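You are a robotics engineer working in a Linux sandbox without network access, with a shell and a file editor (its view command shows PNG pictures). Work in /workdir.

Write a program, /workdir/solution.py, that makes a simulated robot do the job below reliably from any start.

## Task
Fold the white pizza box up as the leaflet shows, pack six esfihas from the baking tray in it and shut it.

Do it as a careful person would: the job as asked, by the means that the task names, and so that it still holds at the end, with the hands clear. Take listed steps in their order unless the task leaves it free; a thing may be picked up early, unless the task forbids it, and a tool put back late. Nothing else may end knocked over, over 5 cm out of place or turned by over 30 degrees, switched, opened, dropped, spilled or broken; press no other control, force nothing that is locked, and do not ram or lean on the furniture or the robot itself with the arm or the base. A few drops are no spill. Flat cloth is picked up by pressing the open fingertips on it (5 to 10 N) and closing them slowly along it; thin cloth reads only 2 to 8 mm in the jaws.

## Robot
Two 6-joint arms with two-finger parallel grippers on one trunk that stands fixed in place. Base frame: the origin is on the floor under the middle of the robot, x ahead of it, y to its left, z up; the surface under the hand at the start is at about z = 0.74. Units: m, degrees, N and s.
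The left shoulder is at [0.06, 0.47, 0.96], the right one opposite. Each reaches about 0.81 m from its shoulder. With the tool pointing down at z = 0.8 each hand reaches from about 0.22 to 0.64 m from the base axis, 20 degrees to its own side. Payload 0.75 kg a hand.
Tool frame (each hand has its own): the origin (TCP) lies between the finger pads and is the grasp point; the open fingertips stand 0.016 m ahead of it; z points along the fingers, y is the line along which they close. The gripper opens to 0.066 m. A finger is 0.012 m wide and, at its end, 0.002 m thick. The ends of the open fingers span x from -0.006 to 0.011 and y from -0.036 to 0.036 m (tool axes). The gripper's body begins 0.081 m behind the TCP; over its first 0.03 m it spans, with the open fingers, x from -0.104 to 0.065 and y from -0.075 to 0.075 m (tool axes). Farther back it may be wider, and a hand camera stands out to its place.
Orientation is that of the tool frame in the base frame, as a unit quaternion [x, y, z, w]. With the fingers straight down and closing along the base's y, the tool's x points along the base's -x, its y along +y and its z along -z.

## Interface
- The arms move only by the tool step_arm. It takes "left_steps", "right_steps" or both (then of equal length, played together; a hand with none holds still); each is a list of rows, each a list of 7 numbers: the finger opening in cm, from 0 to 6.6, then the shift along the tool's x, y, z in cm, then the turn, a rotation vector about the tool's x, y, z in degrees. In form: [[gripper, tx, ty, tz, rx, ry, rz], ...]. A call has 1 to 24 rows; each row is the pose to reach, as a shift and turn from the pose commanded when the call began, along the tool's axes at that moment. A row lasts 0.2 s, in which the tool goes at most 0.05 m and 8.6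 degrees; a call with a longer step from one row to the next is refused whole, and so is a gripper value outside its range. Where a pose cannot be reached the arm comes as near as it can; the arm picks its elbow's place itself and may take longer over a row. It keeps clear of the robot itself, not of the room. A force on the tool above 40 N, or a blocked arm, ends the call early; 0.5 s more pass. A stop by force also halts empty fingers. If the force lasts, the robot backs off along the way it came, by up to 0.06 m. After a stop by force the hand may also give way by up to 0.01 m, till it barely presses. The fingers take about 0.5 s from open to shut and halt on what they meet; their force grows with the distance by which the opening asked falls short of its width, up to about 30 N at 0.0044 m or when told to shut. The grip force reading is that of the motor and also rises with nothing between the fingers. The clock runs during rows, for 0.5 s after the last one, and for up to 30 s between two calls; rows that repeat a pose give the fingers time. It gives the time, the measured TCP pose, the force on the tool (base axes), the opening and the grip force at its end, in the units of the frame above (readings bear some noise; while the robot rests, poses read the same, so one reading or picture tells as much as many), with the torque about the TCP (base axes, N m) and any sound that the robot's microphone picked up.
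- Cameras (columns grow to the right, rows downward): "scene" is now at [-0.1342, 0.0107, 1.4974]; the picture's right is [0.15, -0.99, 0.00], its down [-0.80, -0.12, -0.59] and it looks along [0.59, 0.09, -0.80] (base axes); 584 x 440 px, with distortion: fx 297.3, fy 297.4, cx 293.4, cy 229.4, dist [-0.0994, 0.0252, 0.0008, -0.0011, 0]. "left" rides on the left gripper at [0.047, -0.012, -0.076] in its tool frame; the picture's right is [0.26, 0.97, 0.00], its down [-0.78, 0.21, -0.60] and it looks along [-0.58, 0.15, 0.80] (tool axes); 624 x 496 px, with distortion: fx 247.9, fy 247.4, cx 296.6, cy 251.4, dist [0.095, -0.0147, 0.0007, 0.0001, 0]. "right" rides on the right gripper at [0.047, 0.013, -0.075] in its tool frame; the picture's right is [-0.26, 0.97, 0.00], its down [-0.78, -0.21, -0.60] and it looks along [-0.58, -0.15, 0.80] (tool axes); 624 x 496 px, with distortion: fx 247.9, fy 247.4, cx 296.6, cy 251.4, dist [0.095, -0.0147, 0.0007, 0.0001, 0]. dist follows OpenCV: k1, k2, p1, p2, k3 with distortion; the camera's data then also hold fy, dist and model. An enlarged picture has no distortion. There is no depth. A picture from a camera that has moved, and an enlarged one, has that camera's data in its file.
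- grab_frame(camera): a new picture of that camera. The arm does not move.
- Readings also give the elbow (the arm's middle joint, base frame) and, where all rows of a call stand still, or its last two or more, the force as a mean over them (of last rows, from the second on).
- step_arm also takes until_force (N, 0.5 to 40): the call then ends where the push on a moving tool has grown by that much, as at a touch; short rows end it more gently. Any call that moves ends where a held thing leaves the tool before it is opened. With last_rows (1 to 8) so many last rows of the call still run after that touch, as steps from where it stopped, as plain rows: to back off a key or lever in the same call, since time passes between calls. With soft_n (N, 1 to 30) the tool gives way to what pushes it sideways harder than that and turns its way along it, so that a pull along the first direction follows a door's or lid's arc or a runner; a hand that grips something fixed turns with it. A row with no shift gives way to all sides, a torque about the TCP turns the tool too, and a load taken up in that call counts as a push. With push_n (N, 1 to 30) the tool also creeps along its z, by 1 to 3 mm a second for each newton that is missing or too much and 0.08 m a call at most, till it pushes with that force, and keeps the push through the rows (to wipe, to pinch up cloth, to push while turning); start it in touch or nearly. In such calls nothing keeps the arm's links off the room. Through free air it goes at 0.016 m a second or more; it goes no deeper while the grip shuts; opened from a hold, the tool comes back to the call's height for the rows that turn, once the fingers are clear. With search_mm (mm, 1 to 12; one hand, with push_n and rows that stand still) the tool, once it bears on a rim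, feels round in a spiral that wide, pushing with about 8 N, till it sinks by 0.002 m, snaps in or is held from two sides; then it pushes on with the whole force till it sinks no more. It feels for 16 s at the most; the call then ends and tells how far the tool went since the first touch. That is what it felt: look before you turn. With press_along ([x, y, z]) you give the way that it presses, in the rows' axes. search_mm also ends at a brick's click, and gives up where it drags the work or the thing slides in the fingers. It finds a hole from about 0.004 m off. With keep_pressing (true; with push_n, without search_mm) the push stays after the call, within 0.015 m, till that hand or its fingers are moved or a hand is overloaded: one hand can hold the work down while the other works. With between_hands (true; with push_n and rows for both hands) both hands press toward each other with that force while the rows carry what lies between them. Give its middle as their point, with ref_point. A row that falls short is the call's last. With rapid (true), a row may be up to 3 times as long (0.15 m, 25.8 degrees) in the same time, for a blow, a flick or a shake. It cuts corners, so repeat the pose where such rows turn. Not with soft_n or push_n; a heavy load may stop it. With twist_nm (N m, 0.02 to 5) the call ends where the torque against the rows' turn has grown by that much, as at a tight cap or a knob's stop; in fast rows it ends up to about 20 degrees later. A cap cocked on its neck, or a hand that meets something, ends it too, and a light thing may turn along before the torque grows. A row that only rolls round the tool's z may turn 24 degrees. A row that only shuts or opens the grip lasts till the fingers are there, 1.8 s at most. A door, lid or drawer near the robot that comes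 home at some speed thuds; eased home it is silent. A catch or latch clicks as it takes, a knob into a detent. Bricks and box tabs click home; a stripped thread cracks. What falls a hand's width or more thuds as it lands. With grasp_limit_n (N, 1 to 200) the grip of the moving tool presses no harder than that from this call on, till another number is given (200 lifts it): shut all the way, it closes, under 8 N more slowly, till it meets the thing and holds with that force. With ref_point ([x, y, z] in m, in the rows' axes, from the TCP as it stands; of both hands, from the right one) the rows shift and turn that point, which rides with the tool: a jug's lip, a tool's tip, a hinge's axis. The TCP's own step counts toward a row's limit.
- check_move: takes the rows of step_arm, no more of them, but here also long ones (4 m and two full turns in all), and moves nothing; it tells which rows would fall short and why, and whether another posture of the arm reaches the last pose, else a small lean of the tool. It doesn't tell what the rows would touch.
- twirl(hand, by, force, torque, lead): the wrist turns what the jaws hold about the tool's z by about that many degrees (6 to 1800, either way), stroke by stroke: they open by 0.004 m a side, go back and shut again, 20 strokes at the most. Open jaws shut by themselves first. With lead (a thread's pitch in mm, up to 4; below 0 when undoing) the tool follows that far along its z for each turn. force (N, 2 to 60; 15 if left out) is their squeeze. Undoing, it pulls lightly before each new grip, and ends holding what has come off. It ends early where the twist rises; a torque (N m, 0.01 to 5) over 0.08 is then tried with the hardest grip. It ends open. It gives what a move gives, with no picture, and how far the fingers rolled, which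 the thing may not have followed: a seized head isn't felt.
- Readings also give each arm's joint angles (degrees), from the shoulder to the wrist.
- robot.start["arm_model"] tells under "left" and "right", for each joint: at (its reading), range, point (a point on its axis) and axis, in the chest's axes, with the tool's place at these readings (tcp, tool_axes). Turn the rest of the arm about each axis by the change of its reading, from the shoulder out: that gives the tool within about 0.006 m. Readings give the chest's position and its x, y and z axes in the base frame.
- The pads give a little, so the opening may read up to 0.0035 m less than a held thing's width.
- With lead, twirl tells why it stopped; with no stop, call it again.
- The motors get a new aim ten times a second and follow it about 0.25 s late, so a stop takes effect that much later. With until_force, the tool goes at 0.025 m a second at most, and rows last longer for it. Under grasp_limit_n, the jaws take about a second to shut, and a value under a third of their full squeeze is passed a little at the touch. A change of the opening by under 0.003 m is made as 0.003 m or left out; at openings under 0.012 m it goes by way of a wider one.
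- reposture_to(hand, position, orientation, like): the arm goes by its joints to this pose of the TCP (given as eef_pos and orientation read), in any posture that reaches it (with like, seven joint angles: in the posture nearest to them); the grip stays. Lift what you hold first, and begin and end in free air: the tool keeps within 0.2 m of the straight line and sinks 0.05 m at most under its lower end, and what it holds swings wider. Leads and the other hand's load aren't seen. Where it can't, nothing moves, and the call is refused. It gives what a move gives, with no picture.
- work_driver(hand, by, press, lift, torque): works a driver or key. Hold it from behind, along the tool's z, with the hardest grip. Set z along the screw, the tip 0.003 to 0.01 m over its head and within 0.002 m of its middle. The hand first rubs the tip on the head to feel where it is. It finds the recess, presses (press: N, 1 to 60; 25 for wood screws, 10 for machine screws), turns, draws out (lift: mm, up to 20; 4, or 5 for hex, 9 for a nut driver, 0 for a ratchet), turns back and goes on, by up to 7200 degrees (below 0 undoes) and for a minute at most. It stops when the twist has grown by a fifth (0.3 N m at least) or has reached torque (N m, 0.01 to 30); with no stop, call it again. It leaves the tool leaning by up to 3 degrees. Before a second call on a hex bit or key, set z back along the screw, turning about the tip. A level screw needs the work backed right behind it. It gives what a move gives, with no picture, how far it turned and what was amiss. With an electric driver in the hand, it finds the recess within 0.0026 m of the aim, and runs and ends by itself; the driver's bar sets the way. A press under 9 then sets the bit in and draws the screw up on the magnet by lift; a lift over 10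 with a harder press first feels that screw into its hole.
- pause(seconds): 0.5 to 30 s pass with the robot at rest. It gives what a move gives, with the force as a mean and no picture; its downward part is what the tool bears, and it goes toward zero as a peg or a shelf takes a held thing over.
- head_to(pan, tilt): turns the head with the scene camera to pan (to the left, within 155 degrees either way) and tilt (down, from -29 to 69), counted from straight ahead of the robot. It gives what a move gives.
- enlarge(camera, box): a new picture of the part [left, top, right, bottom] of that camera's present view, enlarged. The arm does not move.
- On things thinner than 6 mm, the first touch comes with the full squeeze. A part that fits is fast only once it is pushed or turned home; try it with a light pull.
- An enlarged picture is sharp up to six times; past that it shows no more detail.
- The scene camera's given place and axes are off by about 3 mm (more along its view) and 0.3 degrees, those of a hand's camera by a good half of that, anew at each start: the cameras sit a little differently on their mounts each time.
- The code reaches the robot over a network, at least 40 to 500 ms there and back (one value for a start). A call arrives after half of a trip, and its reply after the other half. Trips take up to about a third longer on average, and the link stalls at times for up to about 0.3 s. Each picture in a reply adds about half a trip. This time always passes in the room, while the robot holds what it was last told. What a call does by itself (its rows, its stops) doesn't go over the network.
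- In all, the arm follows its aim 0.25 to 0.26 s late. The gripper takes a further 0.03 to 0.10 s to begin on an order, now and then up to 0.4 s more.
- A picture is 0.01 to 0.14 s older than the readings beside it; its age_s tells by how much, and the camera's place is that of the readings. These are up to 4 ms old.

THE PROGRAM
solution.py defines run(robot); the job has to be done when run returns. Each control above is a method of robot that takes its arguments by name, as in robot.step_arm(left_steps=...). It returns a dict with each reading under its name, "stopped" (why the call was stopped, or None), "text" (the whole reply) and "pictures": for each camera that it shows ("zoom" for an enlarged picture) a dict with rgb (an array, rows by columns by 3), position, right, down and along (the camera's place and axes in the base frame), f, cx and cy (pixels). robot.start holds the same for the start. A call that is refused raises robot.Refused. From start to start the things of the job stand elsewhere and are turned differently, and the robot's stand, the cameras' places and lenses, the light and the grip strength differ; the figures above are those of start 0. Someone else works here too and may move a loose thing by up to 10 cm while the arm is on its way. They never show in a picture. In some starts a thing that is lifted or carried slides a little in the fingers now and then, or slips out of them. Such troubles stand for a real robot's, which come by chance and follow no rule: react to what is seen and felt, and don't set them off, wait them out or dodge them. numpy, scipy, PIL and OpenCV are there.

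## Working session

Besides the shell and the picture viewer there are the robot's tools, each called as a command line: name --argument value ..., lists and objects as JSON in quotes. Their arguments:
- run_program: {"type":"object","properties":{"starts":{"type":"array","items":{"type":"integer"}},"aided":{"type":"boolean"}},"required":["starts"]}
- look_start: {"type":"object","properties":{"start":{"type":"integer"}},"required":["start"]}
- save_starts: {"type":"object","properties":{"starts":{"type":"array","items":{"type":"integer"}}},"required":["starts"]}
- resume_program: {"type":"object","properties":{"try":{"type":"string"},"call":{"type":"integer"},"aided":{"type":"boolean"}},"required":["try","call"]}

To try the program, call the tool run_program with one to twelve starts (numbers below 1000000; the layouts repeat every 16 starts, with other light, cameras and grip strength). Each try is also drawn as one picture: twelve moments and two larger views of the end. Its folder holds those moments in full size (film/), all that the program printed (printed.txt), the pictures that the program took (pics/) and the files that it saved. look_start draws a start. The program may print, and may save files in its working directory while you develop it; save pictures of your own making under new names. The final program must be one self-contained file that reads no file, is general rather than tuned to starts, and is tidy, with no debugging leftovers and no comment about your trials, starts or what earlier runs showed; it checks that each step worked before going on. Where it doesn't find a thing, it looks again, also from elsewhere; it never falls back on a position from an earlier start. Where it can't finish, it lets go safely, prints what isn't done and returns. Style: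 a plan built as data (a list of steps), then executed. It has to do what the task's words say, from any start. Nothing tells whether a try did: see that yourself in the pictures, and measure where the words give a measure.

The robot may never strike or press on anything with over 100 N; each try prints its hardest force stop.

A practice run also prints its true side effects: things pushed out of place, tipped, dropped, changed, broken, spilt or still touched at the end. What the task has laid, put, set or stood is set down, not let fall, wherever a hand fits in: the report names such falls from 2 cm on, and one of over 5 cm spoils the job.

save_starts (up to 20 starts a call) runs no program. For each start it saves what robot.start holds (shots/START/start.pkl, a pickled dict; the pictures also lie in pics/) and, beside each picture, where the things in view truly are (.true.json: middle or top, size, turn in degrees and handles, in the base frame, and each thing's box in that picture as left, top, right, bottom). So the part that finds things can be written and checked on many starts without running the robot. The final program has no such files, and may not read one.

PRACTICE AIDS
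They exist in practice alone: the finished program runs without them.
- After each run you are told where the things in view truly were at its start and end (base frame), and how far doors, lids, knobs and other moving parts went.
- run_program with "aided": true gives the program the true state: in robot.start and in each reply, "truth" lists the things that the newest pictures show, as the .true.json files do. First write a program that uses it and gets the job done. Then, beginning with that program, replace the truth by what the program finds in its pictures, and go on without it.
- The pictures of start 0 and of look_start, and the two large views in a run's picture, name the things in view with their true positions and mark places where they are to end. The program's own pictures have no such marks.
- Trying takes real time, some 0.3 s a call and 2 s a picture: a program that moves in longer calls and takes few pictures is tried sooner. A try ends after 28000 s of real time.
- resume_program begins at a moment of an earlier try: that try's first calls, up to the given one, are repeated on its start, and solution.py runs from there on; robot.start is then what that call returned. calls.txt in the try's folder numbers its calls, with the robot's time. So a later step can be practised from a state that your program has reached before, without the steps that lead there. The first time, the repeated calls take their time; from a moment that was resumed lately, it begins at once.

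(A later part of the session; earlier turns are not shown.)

```bash
cd /workdir; cat src/f_cell.py src/e_room.py src/h_move.py
```

```text
# ---------------------------------------------------------------- looking and making room

PLACES = np.array(list(product(range(250, 521, 10), range(-40, 641, 20), range(-50, 51, 5))), float)
RIGHT_HALF = np.array(list(product((200, 700), (-420, 180), [TABLE])))  # of the table, where the right hand reaches
BATCH = 6


class Cell:
    """The robot's arms, and what is known of the room and the box."""

    def __init__(self, robot):
        self.robot, self.reply, self.clicks, self.locked = robot, robot.start, 0, False
        self.room, self.box, self.scene = Room(), None, None
        self.packed, self.outside, self.vacated = [], [], []  # esfihas in the box and elsewhere, spots on the tray
        self.focus, self.outcomes = None, []  # the crease being worked, and the angles that this may leave
        self.left, self.right = Arm(self, 'left'), Arm(self, 'right')

    def call(self, control, **arguments):
        try:
            self.reply = getattr(self.robot, control)(**arguments)
        except self.robot.Refused as refusal:
            raise Retry(str(refusal))
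        self.clicks += len(re.findall(r'\bclick\b', self.reply['text']))
        return self.reply

    def ceiling(self):
        """The height above which a hand is clear of the box."""
        return max(90, self.extent()[:, 2].max() - TABLE + 15) if self.box else 90

    def overview(self):
        """A picture of the whole table, with both arms out of the way."""
        self.right.park()
        self.left.park()
        self.call('head_to', pan=15, tilt=50)
        self.scene = View(self.robot.grab_frame(camera='scene')['pictures']['scene'], self.room)
        return self.scene

    def close_up(self, points):
        """An enlarged picture of these points and what lies round them, from where the head took its overview."""
        pixels = self.scene.project(points)
        part = np.clip([pixels.min(0) - 10, pixels.max(0) + 10], 0, self.scene.light.shape[::-1]).astype(int)
        return View(self.robot.enlarge(camera='scene', box=part.ravel().tolist())['pictures']['zoom'], self.room)

    def guesses(self):
        """The shapes that the box may have now."""
        return [self.box.bent(outcome) for outcome in self.outcomes + [{}]] if self.box else []

    def extent(self):
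        return np.vstack([box.rim() for box in self.guesses()])

    def esfihas_outside(self):
        """The esfihas that are not in the box; while one is missing, a wider and then a hand's picture is searched."""
        middle, found = RIGHT_HALF.mean(0), []
        for picture in (lambda: self.close_up(RIGHT_HALF), lambda: self.scene,
                        lambda: self.peer(self.right, middle, -UP, self.ceiling() + 220)):
            if len(found) + len(self.packed) < BATCH:
                found += [e for e in find_esfihas(picture(), middle, 330) if abs(self.box.to_box(e)[:2]).max() > 110
                          and all(np.linalg.norm(e - other) > 35 for other in found)]
        self.right.park()
        return found

    def survey(self):
        """Find the box, the tray and the free part of the table from above."""
        view = self.overview()
        guesses = [Box((400, 220, 0), box.angles) for box in self.guesses()] or [Box((400, 220, 0))]
        fit = max((Fit([view], box).searched(260, 45, 12).refined(FIXED, (5, 3, 2)) for box in guesses), key=Fit.merit)
        expect(fit.agreement() > 0.45, 'the box is not seen')
        self.box = Fit([self.close_up(fit.box.rim())], fit.box).refined(FIXED, (12, 8, 5, 3, 2)).box
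        if not self.packed:
            esfihas = self.esfihas_outside()
            expect(len(esfihas) > 3, 'the tray is not seen')
            self.room.survey(view, self.box, esfihas)

    def measure(self, arm, count):
        """Measure an arm's errors from pictures of the box, taken in postures as unlike as can be."""
        choices = [choice for spot in product((-90, 90), (-120, 120, 320), [0])
                   for choice in arm.viewpoints(self.box.to_world(spot), 230, (-25, 0, 20, 40))]
        expect(len(choices) >= count, 'the hand cannot get a view of the box')
        joints = np.array([arm.solve(pose.point, pose.axes, posture) for pose, posture in choices])
        joints *= [3, 3, 2, 0.6, 1, 0.6]
        nearest, views = -np.linalg.norm(joints - np.median(joints, 0), axis=1), []
        arm.error[:] = 0
        for index in range(count + 3):
            pick = nearest.argmax()
            distance = np.linalg.norm(joints - joints[pick], axis=1)
            nearest = np.minimum(nearest, distance) if index else distance
            arm.go(*choices[pick])
            view = arm.view()
            if align_camera(view, self.box):
                views.append(view)
                expect(arm.fit(views) < 8, 'the box has moved')
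            if len(views) == count:
                return views
        raise Retry('the box is not seen')

    def start(self):
        """Find the box, and measure the left arm by pictures of it and a touch on it."""
        self.survey()
        arm, views = self.left, self.measure(self.left, 8)
        spots = [Pose(self.box.to_world((u, v, CARD)), about(2, azimuth) @ about(1, 180), 40)
                 for u, v, azimuth in product((0, -60, 60), (0, 60), (0, -45))]
        spot = max(spots, key=lambda pose: min(12, arm.margin(*stack([pose]), BENT)))
        arm.go(spot.above(40), BENT)
        arm.touch(spot, 2)
        arm.fit(views, touched=arm.joints())
        arm.path([spot.above(40)])
        arm.measured = True

    def peer(self, arm, target, sight, distance):
        """A picture from the viewpoint that looks at the target most nearly along this line of sight."""
        def cost(choice):
            pose, posture = choice
            line = unit(target - pose.point - pose.axes @ (CAMERA - TIP))
            travel = abs(arm.solve(pose.point, pose.axes, posture) - arm.joints()).max()
            return travel / 10 + arccos(line @ sight) + arccos(line @ pose.axes @ SIGHT) / 2

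        inward = unit((SHOULDER[arm.side] - target) * [1, 1, 0])
        choices = [choice for inset in (0, 60, 120)
                   for choice in arm.viewpoints(target + inset * inward, distance, (-25, -5, 15, 35))]
        expect(choices, 'the hand cannot get a view')
        arm.go(*min(choices, key=cost))
        return arm.view()

    def look(self):
        """Match the box anew to pictures from the head and the left hand, two if a crease has been worked."""
        spot, out = (self.focus.spot * [1, 1, 0], self.focus.out) if self.focus else (0 * UP, np.array([0.0, -1, 0]))
        self.right.park()
        for attempt in range(3):
            views = [self.peer(self.left, self.box.to_world(spot + 10 * UP), -cs(slant) @ [UP, self.box.axes @ out],
                               self.ceiling() + 140 + 40 * attempt)
                     for slant in ((25, -35) if self.outcomes or attempt else (0,))]
            box = locate([self.close_up(self.extent())] + views, self.box, self.outcomes)
            if box:
                self.box, self.focus, self.outcomes = box, None, []
                return
            if attempt:
                self.survey()
        raise Retry('the box is not seen')

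    def take_stock(self):
        """Match the box anew, and see from above which esfihas lie in it and which do not."""
        self.look()
        self.overview()
        close = self.close_up(self.box.to_world(list(product((-120, 120), (-120, 220), (0, 45)))))
        fit = Fit([close], self.box).refined(FIXED, (12, 8, 5, 3))
        expect(fit.agreement() > 0.45, 'the box is not seen')
        seen = [fit.box.to_box(e)[:2] for e in find_esfihas(fit.views[0], fit.box.origin, 140)]
        self.packed = [e for e in seen if abs(e).max() < 100]
        self.outside = self.esfihas_outside()

    def check_lid(self):
        """Match the box anew from above, where all of a raised lid is in sight."""
        self.overview()
        box = locate([self.close_up(self.extent())], self.box, self.outcomes)
        if box:
            self.box, self.outcomes = box, []
        else:
            self.look()

    def confirm(self, arm, leeway=7):
        """Whether the head and this hand, from where it is, see the box as it was; they make its place finer."""
        box = locate([self.close_up(self.extent()), arm.view()], self.box, [])
        if box and box.is_like(self.box, leeway):
            self.box = Box(box.place, self.box.angles)
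            return True
        return False

    def approach(self, crease, hover, posture, outcomes):
        """Bring the left hand over its work, and make sure from there that the box is still as it was."""
        self.left.go(hover(), posture)
        if not self.confirm(self.left):
            before, self.focus = self.box, crease
            self.look()
            expect(self.box.is_like(before), 'the box has moved')
            self.left.go(hover(), posture)
        self.focus, self.outcomes = crease if outcomes else None, outcomes

    def margins(self, arm, poses, posture, places):
        """The room that the arm would have for these poses with the box at each of these places."""
        points, axes = stack(poses)
        spin = about(2, places[:, 2] - self.box.place[2])
        points = (points - self.box.origin) @ np.swapaxes(spin, 1, 2) + TABLE * UP
        return arm.margin(points + np.c_[places[:, :2], 0 * places[:, 0]][:, None], spin[:, None] @ axes, posture)

    def room_for(self, paths, places):
        """The left arm's room at each of these places for the best of these paths, in its better posture."""
        return np.max([self.margins(self.left, path, p, places) for path in paths for p in (BENT, FLIPPED)], 0)

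    def here(self):
        return self.box.place[None]

    def free_places(self):
        return PLACES[self.room.for_box(self.box, PLACES) > 0]

    def require(self, room_at):
        """Raise Misplaced if a move has too little room here, by this function of places, and the box can be moved."""
        here = room_at(self.here())[0]
        if here < 1:
            places = self.free_places()
            there = room_at(places)
            shift = there.max() > here + 4 and plan_move(self, places, there)
            if shift:
                raise Misplaced(*shift)
            expect(here > -10, 'the box cannot be moved')

    def choose(self, options, poses):
        """The option and posture that leave the left arm most room for its poses."""
        pairs = list(product(options, (BENT, FLIPPED)))
        rooms = [self.margins(self.left, poses(option), posture, self.here())[0] for option, posture in pairs]
        return pairs[np.argmax(np.minimum(rooms, 12) - 0.2 * np.arange(len(pairs)))]

    def begin(self, options, poses, outcomes, movable=True, rises=False):
        """Choose among creases for a move with these poses, and bring the hand to the first pose."""
        if movable:
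            self.require(lambda places: np.minimum(self.room_for(map(poses, options), places),
                                                   self.room.for_box(self.box, places, rises) + 25 * (not rises)))
        crease, posture = self.choose(options, poses)
        self.approach(crease, lambda: poses(crease)[0], posture, outcomes)
        return crease


# ---------------------------------------------------------------- the room

GRID = np.stack(np.meshgrid(np.arange(0, 1000, 5.0), np.arange(-700, 1200, 5.0), [TABLE], indexing='ij'), -1)[:, :, 0]


def distance_from(mask):
    """Distance from a region of the grid, below zero inside it."""
    return 5 * (ndimage.distance_transform_edt(~mask) - ndimage.distance_transform_edt(mask))


def convex(mask):
    corners = cv2.convexHull(np.argwhere(mask)[:, ::-1].astype(np.int32))
    return cv2.fillConvexPoly(np.zeros(mask.shape, np.uint8), corners, 1) > 0


def main_part(mask, weights):
    """The connected part of a mask that holds the most weight."""
    labels, count = ndimage.label(mask)
    totals = ndimage.sum(weights, labels, range(1, count + 1))
    if not np.any(totals):
        raise Retry('the table, the leaflet or the tray is not seen')
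    return labels == 1 + np.argmax(totals)


class Room:
    """How far each spot on the table's level is from the table's edge, the leaflet and the tray."""

    def __init__(self):
        self.edge = self.tray = np.full(GRID.shape[:2], 999.0)
        self.leaflet = self.front = 520 - GRID[..., 0]
        self.flank = -self.edge  # the leaflet's foot has a front and two flanks

    def survey(self, view, box, esfihas):
        pixels = view.project(GRID)
        light, brown = view.sample(view.light, pixels), view.sample(view.brown, pixels)
        card = box.shows(view.eye, (GRID - view.eye).reshape(-1, 3)).reshape(light.shape) != BROWN
        card = ndimage.binary_dilation(card, iterations=3)
        bare = ndimage.binary_opening((brown > 0.18) | card, iterations=3)
        bare, table = main_part(bare, card), np.zeros_like(bare)
        (x0, x1), (y0, y1) = (
            (int(np.percentile(part.argmax(0), 40)), len(part) - int(np.percentile(part[::-1].argmax(0), 40)))
            for part in (bare[:, bare.sum(0) > 30], bare.T[:, bare.sum(1) > 60]))
        table[x0:x1, y0:y1] = True
        things = ndimage.binary_opening(table & ~((brown > 0.18) | card), iterations=2)
        food = np.zeros_like(table)
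        for esfiha in esfihas:
            food |= np.linalg.norm((GRID - esfiha)[..., :2], axis=-1) < 45
        self.edge = -distance_from(table) - 10
        self.tray = distance_from(convex(main_part(things & (distance_from(food) < 60) | food, food)))
        self.leaflet = distance_from(convex(main_part(things & (self.tray > 0), (light > 0.55) & (self.edge > 0))))
        sheet = GRID[self.leaflet < 0]
        left, right = (sheet[(sheet @ (-1, 0.7 * side, 0)).argmax()] for side in (1, -1))
        along = unit(left - right)
        self.front = (GRID - left) @ np.cross(UP, along)
        self.flank = np.maximum((GRID - left) @ along, (right - GRID) @ along)

    @staticmethod
    def at(field, points):
        index = np.clip(np.round((points - GRID[0, 0])[..., :2] / 5).astype(int), 0, np.array(field.shape) - 1)
        return field[index[..., 0], index[..., 1]]

    def is_bare(self, points):
        return np.min([self.at(field, points) for field in (self.edge, self.leaflet, self.tray)], 0) > 0

    def for_hand(self, points):
        """How far points of a hand are from the leaning leaflet and, where they are low, from the table's edge."""
        height = points[..., 2] - TABLE
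        leaflet = np.maximum.reduce([self.at(self.front, points) + 0.5 * height - 8,
                                     self.at(self.flank, points) - 35, height - 290])
        return np.minimum(leaflet, np.maximum(self.at(self.edge, points), 3 * (height - 8)))

    def for_box(self, box, places, rises=False):
        """The box's room at each of these places; what lies low and stays so fits under the robot's platform."""
        def placed(points):
            return np.c_[places[:, :2], 0 * places[:, 0]][:, None] + points @ about(2, -places[:, 2])

        outline = box.to_box(box.rim())[::12]
        rim, middles = placed(outline), placed(np.array([(0, 0, 0), (0, 250, 0)], float))
        platform = rim[..., 0] - np.where((outline[:, 2] > 50) | rises, 187, 105)
        clear = np.minimum.reduce([self.at(self.leaflet, rim) - 10, self.at(self.tray, rim) - 5, platform])
        return np.minimum(clear.min(-1), (self.at(self.edge, middles) - [45, 10]).min(-1))


# ---------------------------------------------------------------- moving the box

EARS = [name for name in NAMES if name.endswith('ear')]
EFFORT = np.array([1, 1, 3]) / 100  # of a change of place


def grip_on(crease):
    """The poses that take the box by this flap; the last one pinches it."""
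    angle = crease.cell.box[crease.name]
    if angle >= 60:
        return [crease.astride(angle, 70, 32), crease.astride(angle, 17, 32), crease.astride(angle, 17)]
    way, depth = crease.fork(crease.edge(), -42, 26)
    return way + [crease.astride(48, length_of(crease.name) - depth - 4)]


def handles(cell):
    """The flaps by which the box may be moved, with the poses for that and what using each costs."""
    box = cell.box
    for side in ('far side', 'near side'):
        for crease in creases(cell, side, (0, 60, -60)) * bool(box[side] > RAISED):
            yield crease, grip_on(crease), [], 0 if box[side] >= 60 else 3
    for ear in EARS:
        for crease in ear_creases(cell, ear) * bool(box[PANELS[ear].parent] < 8):
            if box[ear] > RAISED:
                yield crease, grip_on(crease), [], 2
            else:
                yield (crease, [crease.at(64, 8, -42, 28, OUTSIDE), crease.astride(48, 24)],
                       [crease.at(60, 0, -7, OPEN, OUTSIDE), crease.at(-14, 3, 34, 58, INSIDE)], 4)


def plan_move(cell, places, room):
    """The handle, posture and place that give most room for the next move, or get nearest to such a place."""
    arm, start = cell.left, cell.box.place
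    good = places[room >= min(5, room.max() - 1)]
    short, short_now = (cKDTree(good * EFFORT).query(p * EFFORT)[0] for p in (places, start))
    depth = cKDTree(places[room < 1] * EFFORT).query(places * EFFORT)[0] if (room < 1).any() else 0
    worth = (0.5 * np.clip(room, 0, 12) + 8 * np.minimum(depth, 0.3) - 10 * short
             - abs(places - start) @ EFFORT - 0.03 * abs(places[:, 2]))
    now = min(0, cell.room.for_box(cell.box, cell.here())[0]) - 5
    ways = [start + share * (places - start) for share in (0.25, 0.5, 0.75, 1)]
    clear = np.all([cell.room.for_box(cell.box, way) > now for way in ways[:3]], 0)
    clear &= (abs(places - start) @ EFFORT > 0.12) & (short < short_now - 0.05)
    best = (-np.inf, None)
    for (crease, poses, prying, cost), posture in product(handles(cell), (BENT, FLIPPED)):
        reach = 2 + min(cell.room_for([prying or poses], cell.here())[0],
                        cell.margins(arm, poses, posture, cell.here())[0])
        if reach > -8:
            carried = np.min([cell.margins(arm, poses[-2:], posture, way) for way in ways]
                             + [cell.margins(arm, poses, posture, places) + 2], 0)
            scores = np.where(clear & (carried > -5), worth - cost + 2 * np.minimum(carried, min(0, reach)), -np.inf)
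            best = max(best, (scores.max(), (crease, posture, places[scores.argmax()])), key=lambda pair: pair[0])
    return best[1]


def move_box(cell, crease, posture, place):
    """Drag the box to a place by a side or an ear; an ear that still lies flat is only raised."""
    if cell.box[crease.name] <= RAISED:
        return lift_ear(cell, crease.name, movable=False)
    cell.approach(crease, lambda: grip_on(crease)[0], posture, [])
    arm, way, start, carried = cell.left, grip_on(crease), cell.box, []
    arm.path(way[1:2])
    arm.path(way[2:], step=6)
    arm.fingers(0)
    for share in np.linspace(0, 1, 8):
        cell.box = Box(start.place + share * (place - start.place), start.angles)
        carried.append(grip_on(crease)[-1])
    arm.path([pose.above(3) for pose in carried] + carried[-1:], step=20)
    arm.path(grip_on(crease)[-2::-1], step=15)
```

```bash
cd /workdir; cat src/c_vision.py; cat src/z_debug.py
```

```text
# ---------------------------------------------------------------- seeing

class View:
    """A picture without distortion, its camera's pose, and maps of how bright and how brown it is."""

    def __init__(self, picture, room, slack=4.0, correct=lambda *pose: pose):
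        self.f, self.centre = float(picture['f']), np.array([picture['cx'], picture['cy']], float)
        rgb = np.ascontiguousarray(picture['rgb'][..., :3])
        if picture.get('dist') is not None:
            lens = np.array([[self.f, 0, self.centre[0]], [0, picture.get('fy', self.f), self.centre[1]], [0, 0, 1]])
            square = lens.copy()
            square[1, 1] = self.f
            rgb = cv2.undistort(rgb, lens, np.array(picture['dist'], float), None, square)
        self.rgb = cv2.GaussianBlur(rgb.astype(np.float32), (0, 0), 0.6)
        self.stated = (1000 * np.array(picture['position'], float),
                       np.column_stack([unit(picture[k]) for k in ('right', 'down', 'along')]))
        self.eye, self.axes = correct(*self.stated)
        self.slack, self.shift = slack, np.zeros(3)  # how far the camera may be off, and how far it has been moved
        # White is the brightest of what lies well below the horizon.
        coarse = np.stack(np.meshgrid(np.arange(0, rgb.shape[1], 3), np.arange(0, rgb.shape[0], 3)), -1)
        downward = unit(self.rays(coarse))[..., 2] < -0.35
        below = self.rgb[::3, ::3][downward]
        self.rgb /= below[below[:, 2] >= np.percentile(below[:, 2], 95)].mean(0)
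        red, self.light = self.rgb[..., 0], np.ascontiguousarray(self.rgb[..., 2])
        self.brown = (red - self.light) / (red + self.light + np.float32(0.1))
        # What is white in front of the bare table must be card (1), and what is brown cannot be (-1).
        self.bare = cv2.resize(np.float32(room.is_bare(self.on_level(coarse, TABLE)) & downward), rgb.shape[1::-1])
        self.card = self.bare * np.clip((self.light - 0.35) / 0.15, 0, 1) * (self.brown < 0.1) - (self.brown > 0.15)
        thin = np.ones((5, 5))
        self.solid = (cv2.erode(self.card, thin).clip(0) + cv2.dilate(self.card, thin).clip(-1, 0))[::3, ::3]

    def shifted(self, shift):
        view = copy(self)
        view.eye, view.shift = self.eye + shift, self.shift + shift
        return view

    def project(self, points):
        p = (points - self.eye) @ self.axes
        return p[..., :2] / np.maximum(p[..., 2:], 1) * self.f + self.centre

    def rays(self, pixels):
        p = (pixels - self.centre) / self.f
        return np.concatenate([p, np.ones_like(p[..., :1])], -1) @ self.axes.T

    def on_level(self, pixels, z):
        rays = self.rays(np.asarray(pixels, float))
        return self.eye + rays * (z - self.eye[2]) / np.minimum(rays[..., 2:], -1e-3)

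    def covers(self, pixels, border=3):
        return ((pixels > border) & (pixels < np.array(self.light.shape[::-1]) - 1 - border)).all(-1)

    @staticmethod
    def sample(image, pixels):
        if not pixels.size:
            return np.zeros(pixels.shape[:2])
        return cv2.remap(image, pixels.astype(np.float32), None, cv2.INTER_LINEAR, borderMode=cv2.BORDER_CONSTANT)


Edges = namedtuple('Edges', 'points panel pixels normals weights')


def expected_edges(view, box, panels=None):
    """The points where a white face should end against the table or a cut edge, with normals off the face."""
    frames = box.frames()
    chosen = slice(None) if panels is None else panels[SLABS.panel]
    panel = SLABS.panel[chosen]
    points = np.einsum('nij,nj->ni', frames[0][panel], SLABS.points[chosen]) + frames[1][panel]
    pixels = view.project(points)
    along = view.project(points + np.einsum('nij,nj->ni', frames[0][panel], SLABS.tangents[chosen])) - pixels
    scale = view.f / np.linalg.norm(points - view.eye, axis=1)
    normals, weights = unit(along[:, ::-1] * [1, -1]), np.minimum(1, np.linalg.norm(along, axis=1) / scale)
    keep = view.covers(pixels) & (view.f < scale * 2.2 * ((points - view.eye) @ view.axes[:, 2]))

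    def beside(*offsets):
        rays = view.rays(np.vstack([pixels[keep] + offset * normals[keep] for offset in offsets]))
        return box.shows(view.eye, rays, frames).reshape(len(offsets), -1)

    before, after = beside(-0.3, 0.3)
    normals[keep] *= np.where(after == WHITE, -1, 1)[:, None]
    keep[keep] = before + after == WHITE + BROWN
    # What is seen edge on is too thin to be told from its neighbours.
    keep[keep] = (beside(-3.5, -1.5, 1.2).T == (WHITE, WHITE, BROWN)).all(1)
    return Edges(*(a[keep] for a in (points, panel, pixels, normals, weights)))


def edge_evidence(view, edges, reach):
    """Across each edge: offsets in pixels, the step from card to brown there, and whether it should be in sight."""
    offsets = np.arange(-reach - 2, reach + 2.1, 0.5)
    line = edges.pixels[:, None] + edges.normals[:, None] * offsets[:, None]
    beside = edges.normals[:, None, ::-1] * [1.5, -1.5]
    light, brown = (sum(view.sample(image, line + k * beside) for k in (-1, 0, 1)) / 3
                    for image in (view.light, view.brown))
    inside, browner = light[:, 1:-7], np.maximum(brown[:, 6:-2], brown[:, 8:]) - brown[:, :-8]
    lit = (light[:, 2:-6] - light[:, 6:-2]) / (inside + 0.05) * np.clip(browner / 0.08, 0, 1)
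    shaded = 1.5 * (brown[:, 6:-2] - brown[:, 2:-6]) * (brown[:, :-8] < 0.1) * (inside < 0.55)
    step = np.maximum(lit * np.clip((inside - 0.3) / 0.1, 0, 1), shaded * np.clip((inside - 0.15) / 0.1, 0, 1))
    behind_robot = ((light < 0.38) & (brown < 0.06)).mean(1) > 0.4
    return offsets[4:-4], step, view.sample(view.bare, line[:, -1:])[:, 0] * ~behind_robot


def edge_tally(view, box, panels=None):
    """For each panel, how many of its expected edge points are in the picture, and how many should be."""
    edges = expected_edges(view, box, panels)
    _, step, in_sight = edge_evidence(view, edges, 2)
    found = np.clip(step.max(1) / 0.2, 0, 1)
    return np.array([np.bincount(edges.panel, edges.weights * count, len(NAMES))
                     for count in (found, np.maximum(found, in_sight))], float)


def covered(view, box):
    """How well the box's silhouette covers card and keeps off the table, in square centimetres."""
    points, mask = box.rim(), np.zeros(view.solid.shape, np.uint8)
    ahead = (points - view.eye) @ view.axes[:, 2] > 30
    pixels = np.round(view.project(points) / 3).astype(np.int32)
    for panel in np.unique(SLABS.panel[ahead]):
        cv2.fillConvexPoly(mask, cv2.convexHull(pixels[ahead & (SLABS.panel == panel)]), 1)
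    return view.solid[mask > 0].sum() * (0.3 * (view.eye[2] - TABLE) / view.f) ** 2


Matches = namedtuple('Matches', 'points panel gradients misses weights')


def match_edges(view, box, reach):
    """Edge points with their miss in pixels, and the miss's gradient for a shift of each point."""
    edges = expected_edges(view, box)
    offsets, step, _ = edge_evidence(view, edges, reach)
    best = (np.minimum(step, 0.2 + 0.2 * step) * (1 - 0.3 * (offsets / reach) ** 2)).argmax(1)
    rows = np.arange(len(best))
    low, peak, high = (step[rows, np.clip(best + k, 0, len(offsets) - 1)] for k in (-1, 0, 1))
    misses = -offsets[best] - np.clip(0.25 * (high - low) / np.maximum(2 * peak - low - high, 1e-3), -0.5, 0.5)
    slant = (edges.normals * (edges.pixels - view.centre)).sum(1)
    depth = (edges.points - view.eye) @ view.axes[:, 2]
    gradients = np.c_[edges.normals * view.f, -slant] @ view.axes.T / depth[:, None]
    weights = edges.weights * np.clip((peak - 0.06) / 0.1, 0, 1)
    return Matches(edges.points, edges.panel, gradients, misses, weights)


def swing_columns(matches, axes, pivots):
    """Change of each miss per degree that the points swing about each of these axes."""
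    moved = np.cross(axes, matches.points[:, None] - pivots)
    return np.radians(np.einsum('nkj,nj->nk', moved, matches.gradients))


def robust_step(columns, misses, weights, scale, offset, spread):
    """Least-squares change that discounts far misses, under a prior that wants the offset undone."""
    change = np.zeros(columns.shape[1])
    for width in (2 * scale, scale, scale):
        left = misses + columns @ change
        weighted = columns.T * weights / (1 + (left / width) ** 2) ** 2 / (2 * scale) ** 2
        change = -np.linalg.solve(weighted @ columns + np.diag(spread ** -2.0),
                                  weighted @ misses + offset / spread ** 2)
    return change


def align_camera(view, box):
    """Move a view's camera until the box's edges fit, and note how firmly they hold it."""
    eye, axes = view.eye, view.axes
    for reach in (40, 30, 20, 12, 8, 5, 3, 2, 2):
        matches = match_edges(view, box, reach)
        columns = -np.c_[matches.gradients, swing_columns(matches, np.eye(3), view.eye)]
        offset = np.r_[view.eye - eye, turn_of(view.axes @ axes.T)]
        change = robust_step(columns, matches.misses, matches.weights, 0.25 * reach, offset, np.repeat([12.0, 4], 3))
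        view.eye, view.axes = view.eye + change[:3], turn(change[3:]) @ view.axes
    scatter = 4 * np.linalg.inv(columns.T * matches.weights @ columns + 1e-3 * np.eye(6))
    view.firmness = np.linalg.inv(np.linalg.cholesky(scatter + np.diag(np.repeat([0.7, 0.15], 3) ** 2)))
    return Fit([view], box).agreement() > 0.6


class Fit(namedtuple('Fit', 'views box')):
    """A box and the pictures that it is matched to."""

    def tally(self, panels=None):
        return sum(edge_tally(view, self.box, panels) for view in self.views)

    def agreement(self):
        """The share of the expected edges that is seen."""
        found, due = self.tally().sum(1)
        return found / (due + 10)

    def merit(self, panels=None):
        """How well the box explains the pictures, by its edges and by its silhouette."""
        return self.tally(panels).sum(1) @ (1, -0.5) + sum(
            3 * covered(view, self.box) - np.sum((view.shift / view.slack) ** 2) for view in self.views)

    def searched(self, radius, swing, pitch):
        """With the box at the place where, in the first picture, its outline has card inside and table outside."""
        view, box = self.views[0], self.box
        edges = expected_edges(view, box)
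        if len(edges.points) < 10:
            return self
        scale = view.f / np.linalg.norm(edges.points - view.eye, axis=1, keepdims=True)
        card = cv2.GaussianBlur(view.card, (0, 0), max(1.0, pitch * scale.mean() / 3))
        pixels = np.vstack([edges.pixels + edges.normals * scale * k * pitch for k in (-0.8, 0.8)])
        face = box.shows(view.eye, view.rays(pixels)) != BROWN
        points = view.on_level(pixels, np.tile(edges.points[:, 2:], (2, 1)))
        every = max(1, len(points) // 400)
        points, signs = box.to_box(points)[::every], (face - face.mean())[::every] / (face.var() + 0.01)
        shifts = np.arange(-radius, radius + 1, pitch)
        shifts = np.stack(np.meshgrid(shifts, shifts, [0]), -1).reshape(-1, 3)
        best = (-np.inf, None)
        for yaw in np.arange(-swing, swing + 0.1, pitch / 3):
            moved = Box(box.place + [0, 0, yaw]).to_world(points) + shifts[:, None]
            scores = view.sample(card, view.project(moved)) @ signs / len(signs)
            scores -= 1e-4 * (np.linalg.norm(shifts, axis=1) + abs(yaw))
            best = max(best, (scores.max(), (*shifts[scores.argmax()][:2], yaw)))
        return Fit(self.views, Box(box.place + best[1], box.angles))

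    def refined(self, spread, reaches, leeway=(30, 30, 10)):
        """With place, angles and cameras fitted to the edges, sought within each of these reaches in turn.

        The spread tells how far each angle may be from the given one, the leeway the same for the place.
        """
        views, box, count = self.views, self.box.copy(), len(NAMES) + 2
        spread = np.r_[leeway, spread[1:], np.repeat([view.slack for view in views], 3)]
        for reach in reaches:
            parts = []
            for view, own in zip(views, np.eye(len(views))):
                matches = match_edges(view, box, reach)
                swings = swing_columns(matches, *box.frames()[2:]) * CARRIES.T[matches.panel]
                parts.append((np.c_[matches.gradients[:, :2], swings, -np.kron(own, matches.gradients)],
                              matches.misses, matches.weights))
            offset = np.concatenate([box.place - self.box.place, (box.angles - self.box.angles)[1:]]
                                    + [view.shift for view in views])
            change = robust_step(*map(np.concatenate, zip(*parts)), 0.25 * reach, offset, spread)
            box.place += change[:3]
            box.angles[1:] += change[3:count]
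            views = [view.shifted(shift) for view, shift in zip(views, change[count:].reshape(-1, 3))]
        return Fit(views, box)

    def scanned(self, name, span):
        """With one crease at the angle within this span that explains the pictures best."""
        panels, now = CARRIES[NAMES.index(name)], self.box[name]
        fits = [Fit(self.views, self.box.bent({name: now + change}))
                for change in np.arange(-span, span + 1, 1 if name in LONG else 3) if -13 < now + change < 127]
        return max(fits + [self], key=lambda fit: fit.merit(panels) - min(4, abs(fit.box[name] - now) / 5))

    def rescanned(self, names):
        """With these creases sought through their whole range."""
        fit, loose = self, np.isin(NAMES, names)
        for span in (120, 12):
            for name in names:
                fit = fit.scanned(name, span)
            fit = fit.refined(np.where(loose, GIVE, FIXED), (5, 3))
        return fit.refined(np.where(loose, 2 * GIVE, GIVE), (5, 3, 2, 2))


def with_parents(names):
    """These creases and those that they hang on, from the base outward."""
    parts = {part for name in names for part in lineage(name)[:1 if name in LONG else 3]}
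    return [name for name in NAMES[1:] if name in parts]


def locate(views, box, outcomes):
    """Match the box to pictures, after a move that may have left its creases at any of these angles."""
    guesses, fits = [box.bent(outcome) for outcome in outcomes] + [box], []
    worked = with_parents(name for outcome in outcomes for name in outcome)
    loose = np.isin(NAMES, worked)

    def worth(fit):
        surprise = [np.minimum(abs(fit.box.angles - guess.angles) / 3, np.where(loose, 8, 20)) for guess in guesses]
        return fit.merit() - np.sum(surprise, 1).min()

    for searches in ([(0, 0, 5), (25, 6, 5)], [(130, 30, 10)]):
        for guess, search in product(guesses, searches):
            fit = Fit(views, guess).searched(*search).refined(np.where(loose, GIVE, FIXED), (12, 8, 5))
            fits.append(fit.refined(np.where(loose, 2 * GIVE, GIVE), (5, 3, 2, 2)))
        best = max(fits, key=worth)
        found, due = best.tally()
        for names in filter(None, (worked, with_parents(np.array(NAMES)[due - 2 * found > 8]))):
            best = max(best, best.rescanned(names), key=worth)
        fits = [best]
        if best.agreement() > 0.75:
            break
    surprises = np.sum(~loose & (abs(best.box.angles - box.angles) > 20))
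    if best.agreement() > 0.55 + 0.08 * min(3, surprises):
        # A slight change in a crease that was left alone is taken for noise.
        return Box(best.box.place, np.where(loose | (abs(best.box.angles - box.angles) > GIVE / 2),
                                            best.box.angles, box.angles))


def find_esfihas(view, middle, radius):
    """The middles of the dark fillings in light crusts that lie round this point."""
    span = np.arange(-radius, radius + 1, 1.5)
    grid = np.stack(np.meshgrid(middle[0] + span, middle[1] + span, [TABLE + 14]), -1)[:, :, 0]
    pixels = view.project(grid)
    rgb, food = view.sample(view.rgb, pixels), view.sample(view.brown, pixels) > 0.15
    offsets = 1.5 * np.mgrid[-24:25, -24:25]
    distance, quarters = np.hypot(*offsets), [(a * offsets[0] >= 0) & (b * offsets[1] >= 0)
                                              for a, b in product((1, -1), repeat=2)]

    def ring(image, inner, outer, part=True):
        kernel = (distance >= inner) & (distance < outer) & part
        return cv2.filter2D(image.astype(np.float32), -1, kernel / kernel.sum(), borderType=cv2.BORDER_CONSTANT)

    yellow = rgb[..., 1] - rgb[..., 2]
    crust, filling = np.min([ring(yellow, 16, 24, part) for part in quarters], 0), ring(yellow, 0, 12)
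    likeness = (crust - filling) / (ring(rgb[..., 0], 0, 24) + 0.1) * ring(food, 0, 23) ** 3
    score = likeness + 0.5 * (ring(food, 20, 26) - ring(food, 26, 32)) * (likeness > 0.015)
    peaks = (score == ndimage.maximum_filter(score, 25)) & (score > 0.2) & (likeness > 0.02)
    return list(grid[peaks][np.argsort(-score[peaks])])




# ================= debug harness (not part of the final program)
import pickle, time, os, glob, traceback, sys, builtins
np.set_printoptions(suppress=True, precision=1, linewidth=200)
CFG = dict(stop=None, cheat=True, only_survey=False)
exec(open('/workdir/src/cfg.py').read())
LOG = open('log.txt', 'w', buffering=1)
def log(*a): builtins.print(*a, file=LOG)
print = log
AB = {n: ''.join(w[0] for w in n.split()) for n in NAMES}; AB.update({'far wing': 'fW', 'near wing': 'nW'})
def fmt(v, n=0): return ' '.join('%.*f' % (n, x) for x in v)
TRUE = {'angles': {}, 'place': None, 'tilt': 0, 'fresh': set(), 'es': []}
OFF = np.zeros(3)
def read_truth(reply):
    TRUE['fresh'] = set(); es = []
    for t in reply.get('truth') or []:
        n = t['name'].replace('white pizza box', '').strip().replace('left', 'near').replace('right', 'far').replace('lid wing', 'wing').replace('lid flap', 'flap')
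        if n == '': TRUE['place'] = np.array([t['centre'][0] * 1000, t['centre'][1] * 1000, t['yaw']]) + OFF; TRUE['tilt'] = t.get('tilt', 0); TRUE['fresh'].add('base')
        elif n in NAMES and 'now' in t: TRUE['angles'][n] = t['now']; TRUE['fresh'].add(n)
        elif n == 'esfiha': es.append(np.array(t['centre']) * 1000 + OFF * [1, 1, 0])
    if es: TRUE['es'] = es
class Spy:
    def __init__(s, robot): s.r = robot; s.start = robot.start; s.Refused = robot.Refused; s.n = 0; s.cell = None; s.last = {}; s.pics = 0; s.reply = robot.start; read_truth(robot.start)
    def __getattr__(s, name):
        def f(**k):
            r = getattr(s.r, name)(**k); s.n += 1; read_truth(r); c = s.cell
            if name in ('grab_frame', 'enlarge'): s.pics += 1; s.pic = r['pictures'][k['camera'] if name == 'grab_frame' else 'zoom']; return r
            s.reply = r
            ch = ' '.join('%s=%.0f' % (AB[n], a) for n, a in TRUE['angles'].items() if abs(a - s.last.get(n, 0)) > 1.2)
            s.last.update({n: a for n, a in TRUE['angles'].items() if abs(a - s.last.get(n, 0)) > 1.2})
            if name == 'step_arm' and c and c.box:
                h = 'left' if 'left_steps' in k else 'right'; arm = getattr(c, h); c.reply = r; p = arm.pose().point
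                b = Box(TRUE['place']) if TRUE['place'] is not None else c.box
                who = [x.name for x in traceback.extract_stack()[:-1] if x.name not in ('send', 'call', 'path', 'move', 'press_on')][-1]
                ex = [l for l in r['text'].split('\n') if not l.startswith(('clock', 'left_', 'right_', 'chest', 'head', 'stops so far', 'left joints allow', 'right joints allow'))]
                if who != 'swing_to' or ex or ch: log('   %d %s %s @ %s e %s F %s g %.1f %.0fN %s box %s %s %s' % (s.n, who, h[0], fmt(b.to_box(p)), fmt((p - arm.goal.point) @ b.axes), fmt(r[h + '_force']), arm.width, r[h + '_gripper_force'], ch, fmt(b.place), TRUE['tilt'] or '', str(ex)[:130] if ex else ''))
            elif r.get('stopped') or ch: log('   %d %s %s %s' % (s.n, name, r.get('stopped') or '', ch))
            return r
        return f
def true_box(box):
    b = box.bent(TRUE['angles']) if TRUE['angles'] else box.copy()
    if TRUE['place'] is not None and 'base' in TRUE['fresh']: b.place = np.where(abs(b.place - TRUE['place']) > [4, 4, 1.5], TRUE['place'], b.place)
    return b
SEEN = []
def compare(cell, tag, prior, outcomes):
    expected = {n for o in outcomes for n in o}
    spy, b = cell.robot, cell.box
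    bad = {n: (b[n], TRUE['angles'][n]) for n in TRUE['fresh'] if n != 'base' and abs(b[n] - TRUE['angles'][n]) > (2 if n in ('lid', 'back wall') else 3.5)}
    d = b.place - TRUE['place'] if 'base' in TRUE['fresh'] else np.zeros(3)
    log(' %s %d pic %d t %.0f place %s d %s' % (tag, spy.n, spy.pics, spy.reply['clock'], fmt(b.place), fmt(d, 1)), ' '.join('%s=%.0f' % (AB[n], b[n]) for n in NAMES if n in expected), 'BAD ' + ' '.join('%s %.0f/%.0f' % (AB[n], *v) for n, v in bad.items()) if bad else '')
    SEEN.append(dict(tag=tag, n=spy.n, pic=spy.pics, joints=cell.left.joints(), error=cell.left.error.copy(), prior=(prior.place, prior.angles), outcomes=outcomes, est=(b.place.copy(), b.angles.copy()), true=(TRUE['place'], dict(TRUE['angles']), set(TRUE['fresh']))))
    if CFG['cheat']:
        for n, v in bad.items():
            if abs(v[0] - v[1]) > 6: b.angles[NAMES.index(n)] = v[1]
def wrap(cls, name):
    old = getattr(cls, name)
    def deco(f): setattr(cls, name, lambda *a, **k: f(old, *a, **k))
    return deco
@wrap(Cell, 'look')
def _(old, cell):
    prior, outcomes = cell.box.copy(), cell.outcomes
    old(cell); compare(cell, 'LOOK', prior, outcomes); save(cell)
@wrap(Cell, 'take_stock')
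def _(old, cell):
    old(cell); save(cell)
    log(' STOCK', cell.robot.n, np.round(cell.packed).astype(int).tolist(), len(cell.outside), 'true', [np.round(cell.box.to_box(e)).astype(int).tolist() for e in TRUE['es'] if outside_by(cell.box, e) < 20])
@wrap(Cell, 'check_lid')
def _(old, cell):
    prior, outcomes = cell.box.copy(), cell.outcomes
    old(cell); pickle.dump((cell.robot.pic, prior.place, prior.angles, TRUE), open('lid%d.pkl' % cell.robot.n, 'wb')); compare(cell, 'LID', prior, outcomes); save(cell)
def save(cell):
    if TRUE['place'] is not None:
        st = dict(off=OFF, place=cell.box.place, angles=cell.box.angles, el=cell.left.error, er=cell.right.error, stage=STATE.get('stage', 0), room_file=STATE['room'], extra={k: v for k, v in cell.__dict__.items() if k in ('packed', 'outside', 'vacated', 'clicks', 'locked')}, mr=cell.right.measured, title=PLAN[STATE.get('stage', 0)].title)
        pickle.dump(st, open('/workdir/state2/%.2f_%.4f.pkl' % (cell.robot.reply['clock'], cell.robot.reply['left_eef_pos'][0]), 'wb'))
@wrap(Cell, 'approach')
def _(old, cell, crease, hover, posture, outcomes):
    prior = cell.box.copy(); old(cell, crease, hover, posture, outcomes); compare(cell, 'hover %s %s %+d %+d' % (AB[crease.name], fmt(crease.spot[:2]), crease.sign, posture), prior, [])
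@wrap(Cell, 'confirm')
def _(old, cell, arm, *a):
    prior = cell.box.copy(); ok = old(cell, arm, *a)
    if not ok or arm.side == 'right' or cell.right.measured: compare(cell, 'confirm %s %s' % (arm.side, ok), prior, [])
    return ok
@wrap(Cell, 'overview')
def _(old, cell):
    v = old(cell); pickle.dump(cell.robot.pic, open('overview%d.pkl' % cell.robot.n, 'wb')); return v
@wrap(Cell, 'measure')
def _(old, cell, arm, count):
    vs = old(cell, arm, count); log('MEASURED', arm.side, arm.error, 'box', cell.box.place, TRUE['place'])
    if arm.side == 'left' and TRUE['place'] is not None: OFF[:] += cell.box.place - TRUE['place']; TRUE['place'] = cell.box.place.copy()
    STATE['room'] = '/workdir/state2/room_%d.bin' % (abs(hash(cell.box.place.tobytes())) % 10 ** 9); pickle.dump(cell.room.__dict__, open(STATE['room'], 'wb'))
    return vs
PLAN = [st._replace(look=getattr(Cell, st.look.__name__)) for st in PLAN]
STATE = {}; T0 = time.time()
VIEWS = []
@wrap(Arm, 'view')
def _(old, arm):
    v = old(arm); b = arm.cell.box
    VIEWS.append(dict(pic=arm.cell.robot.pics, n=arm.cell.robot.n, side=arm.side, joints=v.joints, error=arm.error.copy(), place=b.place.copy(), angles=b.angles.copy(), true=(TRUE['place'], dict(TRUE['angles']), set(TRUE['fresh']), list(TRUE['es'])))); return v
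@wrap(Cell, 'close_up')
def _(old, cell, points):
    v = old(cell, points); b = cell.box or Box((0, 0, 0))
    VIEWS.append(dict(pic=cell.robot.pics, n=cell.robot.n, side='scene', joints=cell.left.joints(), error=None, place=b.place.copy(), angles=b.angles.copy(), true=(TRUE['place'], dict(TRUE['angles']), set(TRUE['fresh']), list(TRUE['es'])))); return v
_attempt, _work, _move_box, _Cell = attempt, work, move_box, Cell
def attempt(cell, step):
    log('STEP', step.move.__name__, *step.arguments[:1], 'call', cell.robot.n, 'real %.0f' % (time.time() - T0))
    if CFG['stop'] and CFG['stop'] in step.move.__name__ + ' ' + str(step.arguments[:1]): raise SystemExit
    return _attempt(cell, step)
def move_box(cell, *a): log(' MOVE'); return _move_box(cell, *a)
_pick_up = pick_up
def pick_up(arm, source, tilt): log(' PICK', arm.side, fmt(arm.cell.box.to_box(source)), tilt); return _pick_up(arm, source, tilt)
def work(cell, stage): STATE['stage'] = PLAN.index(stage); return _work(cell, stage)
def resume(spy):
    r = spy.start; f = min(glob.glob('/workdir/state2/*.pkl'), key=lambda f: abs(np.array(f[16:-4].split('_'), float) - [r['clock'], r['left_eef_pos'][0]]) @ [1, 100])
    st = pickle.load(open(f, 'rb')); OFF[:] = st['off']; read_truth(r); cell = spy.cell = _Cell(spy); cell.room.__dict__ = pickle.load(open(st['room_file'], 'rb')); STATE['room'] = st['room_file']
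    cell.left.error, cell.right.error, cell.left.measured, cell.right.measured = st['el'], st['er'], True, st.get('mr', False); cell.box = true_box(Box(st['place'], st['angles'])); cell.__dict__.update(st['extra'])
    for arm in (cell.left, cell.right): arm.goal = arm.pose()
    cell.overview()
    log('RESUMED', f, r['clock'], cell.box.place, cell.box.angles)
    if 'resume' in CFG: return CFG['resume'](cell)
    for stage in PLAN[st['stage'] + ('title' not in st):]:
        if not work(cell, stage): log('GAVE UP', stage.title); break
_run = run
def run(robot):
    global Cell
    spy, t0, end = Spy(robot), time.time(), 'done'
    def Cell(r): spy.cell = _Cell(r); return spy.cell
    try:
        if robot.start['clock'] > 0: resume(spy)
        elif CFG['only_survey']: CFG['only_survey'](Cell(spy))
        else: _run(spy)
    except SystemExit: end = 'stopped'
    except Exception as e: log(traceback.format_exc()); end = repr(e)[:150]
    pickle.dump(SEEN, open('seen.pkl', 'wb')); pickle.dump(VIEWS, open('views.pkl', 'wb')); b = spy.cell.box
    builtins.print(end, 'calls', spy.n, 'real %.0f' % (time.time() - t0), ' '.join('%s=%.0f' % (AB[n], a) for n, a in (TRUE['angles'].items() or zip(NAMES, b.angles)) if abs(a) > 3))
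    if not CFG.get('keep_view'): robot.head_to(pan=150, tilt=-25); robot.grab_frame(camera='scene')
```

```bash
cd /workdir; cat > /tmp/pat.py <<'E'
import sys
for s in sys.argv[1:]:
    L=[l.split() for l in open(f'/workdir/runs/{s}/calls.txt')]
    odd=[l for l in L if len(l)>4]
    print(s,len(L),odd[:5])
    # sequences of step_arm after a grab_frame
    out=[];n=0;t0=0;first=0
    prev=0
    cur=[]
    for l in L:
        t=float(l[1])
        if l[3]=='step_arm':
            if not cur: first=int(l[0])
            cur.append(t-prev)
        else:
            if len(cur)>=4: out.append((first,prev,[round(x,1) for x in cur]))
            cur=[]
        prev=t
    for o in out: print('  ',o[0],o[1],len(o[2]),*o[2])
E
python /tmp/pat.py 127_start100 | cut -c1-220; ls runs/127_start100/pics | head; ls runs/127_start100/pics | wc -l
```

```text
127_start100 1089 []
   35 93.0 7 1.5 1.8 1.2 1.7 2.2 1.5 1.6
   49 132.4 14 3.0 1.4 1.2 1.2 1.3 1.7 1.9 1.5 6.0 2.7 2.5 1.8 2.2 1.5
   72 169.4 7 2.9 2.6 1.2 4.4 2.8 1.5 1.4
   86 207.0 12 2.4 1.4 1.8 1.7 1.6 6.0 2.5 2.3 1.9 2.3 2.3 1.5
   107 249.6 14 2.6 1.3 1.2 1.2 1.3 1.8 1.5 1.7 1.6 2.5 1.8 1.9 2.2 1.5
   130 300.0 18 2.6 1.4 1.4 1.2 1.1 1.8 1.6 1.6 1.5 2.1 2.3 2.4 2.7 1.3 1.2 2.0 2.2 1.6
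   157 344.4 13 2.1 1.2 1.3 1.2 3.4 2.2 3.0 2.1 3.0 1.9 2.2 1.7 1.3
   179 390.9 14 2.7 1.4 1.8 1.3 2.0 1.9 1.8 2.5 1.8 2.1 1.3 3.2 2.4 1.6
   202 426.2 7 2.7 1.9 1.2 4.4 2.2 1.5 1.4
   216 460.6 11 2.6 1.3 1.8 1.8 1.7 6.0 2.7 2.1 1.8 2.4 1.6
   236 507.8 13 2.5 1.5 1.2 1.8 1.6 1.5 6.0 2.5 2.4 2.3 2.3 2.1 1.5
   258 549.5 15 2.5 1.4 1.2 2.0 1.6 1.5 1.4 2.0 1.8 1.9 2.3 1.7 1.3 2.2 1.5
   282 578.9 9 2.1 1.3 1.1 1.2 2.8 1.4 2.4 1.5 1.6
   300 608.6 8 2.0 1.2 1.2 2.8 1.1 2.2 1.6 1.8
   317 647.9 11 2.0 1.2 2.9 2.6 2.9 2.1 3.2 1.4 2.2 1.7 1.5
   337 691.9 16 2.7 1.4 1.3 1.2 1.7 1.4 1.8 1.7 1.8 2.5 1.2 1.8 1.3 2.8 2.4 1.5
   362 723.1 7 2.8 1.4 1.2 3.1 2.2 1.5 1.4
   376 756.6 9 2.7 1.4 5.8 3.2 4.0 2.0 2.2 1.6 1.5
   394 799.3 9 2.8 1.4 5.9 3.2 4.2 1.9 2.1 1.7 1.3
   412 841.1 9 2.8 1.4 5.9 2.8 4.0 1.8 2.4 1.8 1.3
   433 888.5 9 2.5 1.8 5.8 3.2 4.0 1.9 2.0 1.7 1.5
   451 928.9 8 2.5 1.5 4.8 4.0 2.0 2.0 1.8 1.5
   469 965.0 7 2.6 1.4 1.3 3.0 2.3 1.5 1.5
   483 993.4 9 2.8 1.4 1.4 3.6 3.6 1.9 2.1 1.7 1.5
   501 1032.1 10 2.7 1.6 2.5 1.6 3.3 3.0 1.4 1.9 1.8 1.6
   520 1071.4 10 2.5 1.3 3.6 1.8 2.9 2.4 1.5 2.7 1.8 1.3
   539 1109.3 8 3.8 3.1 2.6 4.4 1.9 2.5 1.7 1.2
   556 1176.4 22 3.4 3.1 2.4 3.2 2.9 1.6 2.7 2.8 2.6 2.6 1.4 3.0 2.0 1.2 1.9 1.4 1.4 1.5 1.7 1.8 2.8 1.4
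   587 1211.2 9 2.6 1.1 1.3 1.4 1.5 1.4 2.3 1.5 1.1
   603 1239.4 9 2.7 2.0 1.4 3.7 3.6 1.9 2.2 1.7 1.4
   621 1278.3 7 2.8 1.9 1.2 4.5 2.2 1.9 1.4
   635 1311.2 12 2.7 1.2 1.2 1.1 2.3 1.6 3.5 2.8 2.0 2.3 1.8 1.4
   656 1364.7 16 2.9 1.4 1.2 1.2 1.7 1.5 1.7 2.3 2.3 2.0 2.6 2.4 1.4 3.5 2.4 1.5
   681 1404.6 7 2.6 2.0 1.3 2.9 2.3 1.5 1.4
   695 1436.4 12 2.6 1.2 1.2 1.2 2.2 1.6 3.4 2.9 1.9 2.2 1.7 1.4
   716 1490.2 17 2.7 1.5 1.3 1.2 1.2 1.8 1.4 1.8 2.2 1.8 1.7 2.5 1.8 1.6 3.2 2.4 1.5
   742 1528.0 7 2.7 1.9 1.2 3.0 2.2 1.4 1.6
   756 1559.8 12 2.7 1.3 1.2 1.2 2.3 2.4 3.2 2.4 1.4 2.2 1.6 1.4
   777 1600.2 7 2.6 1.5 1.2 5.8 2.2 1.5 1.5
   821 1692.4 9 1.7 1.1 1.3 1.2 1.7 2.1 1.4 2.4 5.4
   832 1710.4 10 2.4 1.2 1.1 1.2 1.8 2.1 1.8 2.4 1.4 1.4
   854 1743.1 7 1.8 1.3 1.7 2.1 1.4 2.4 5.8
   863 1761.4 10 2.4 1.2 1.2 1.2 1.9 2.0 2.0 2.3 1.6 1.3
   885 1797.4 9 1.7 1.3 1.2 1.3 1.8 2.0 1.4 2.7 5.7
   896 1814.5 9 2.2 1.2 1.1 1.9 2.0 2.3 2.4 1.5 1.4
   917 1848.1 9 1.7 1.1 1.2 1.2 1.7 2.1 1.4 2.9 4.0
   928 1865.7 10 2.4 1.1 1.2 1.3 1.7 2.0 1.7 2.4 1.3 1.3
   951 1899.0 7 1.6 1.2 1.8 2.1 1.3 2.4 2.8
   960 1916.3 10 2.0 1.2 1.2 1.2 1.8 1.9 1.4 2.4 1.6 1.3
   982 1950.5 9 1.8 1.2 1.2 1.2 1.7 2.0 1.5 2.7 4.8
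   993 1968.0 10 2.3 1.2 1.3 1.2 1.8 2.1 1.3 2.4 1.4 1.3
   1016 2004.9 9 1.6 1.1 1.2 1.3 1.8 2.0 1.3 2.2 4.9
   1027 2022.5 10 2.4 1.2 1.3 1.2 1.9 2.0 1.2 2.4 1.4 1.4
   1051 2112.6 32 2.6 2.0 5.8 5.8 1.5 1.6 2.7 1.1 1.4 1.1 3.1 2.2 1.5 1.9 1.6 1.4 2.4 2.0 1.6 2.4 1.4 1.5 2.2 1.4 1.3 1.4 2.5 2.0 1.4 3.0 1.6 2.3
000_left.json
000_left.png
000_right.json
000_right.png
000_scene.json
000_scene.png
005_scene.json
005_scene.png
006_zoom.json
006_zoom.png
540
```

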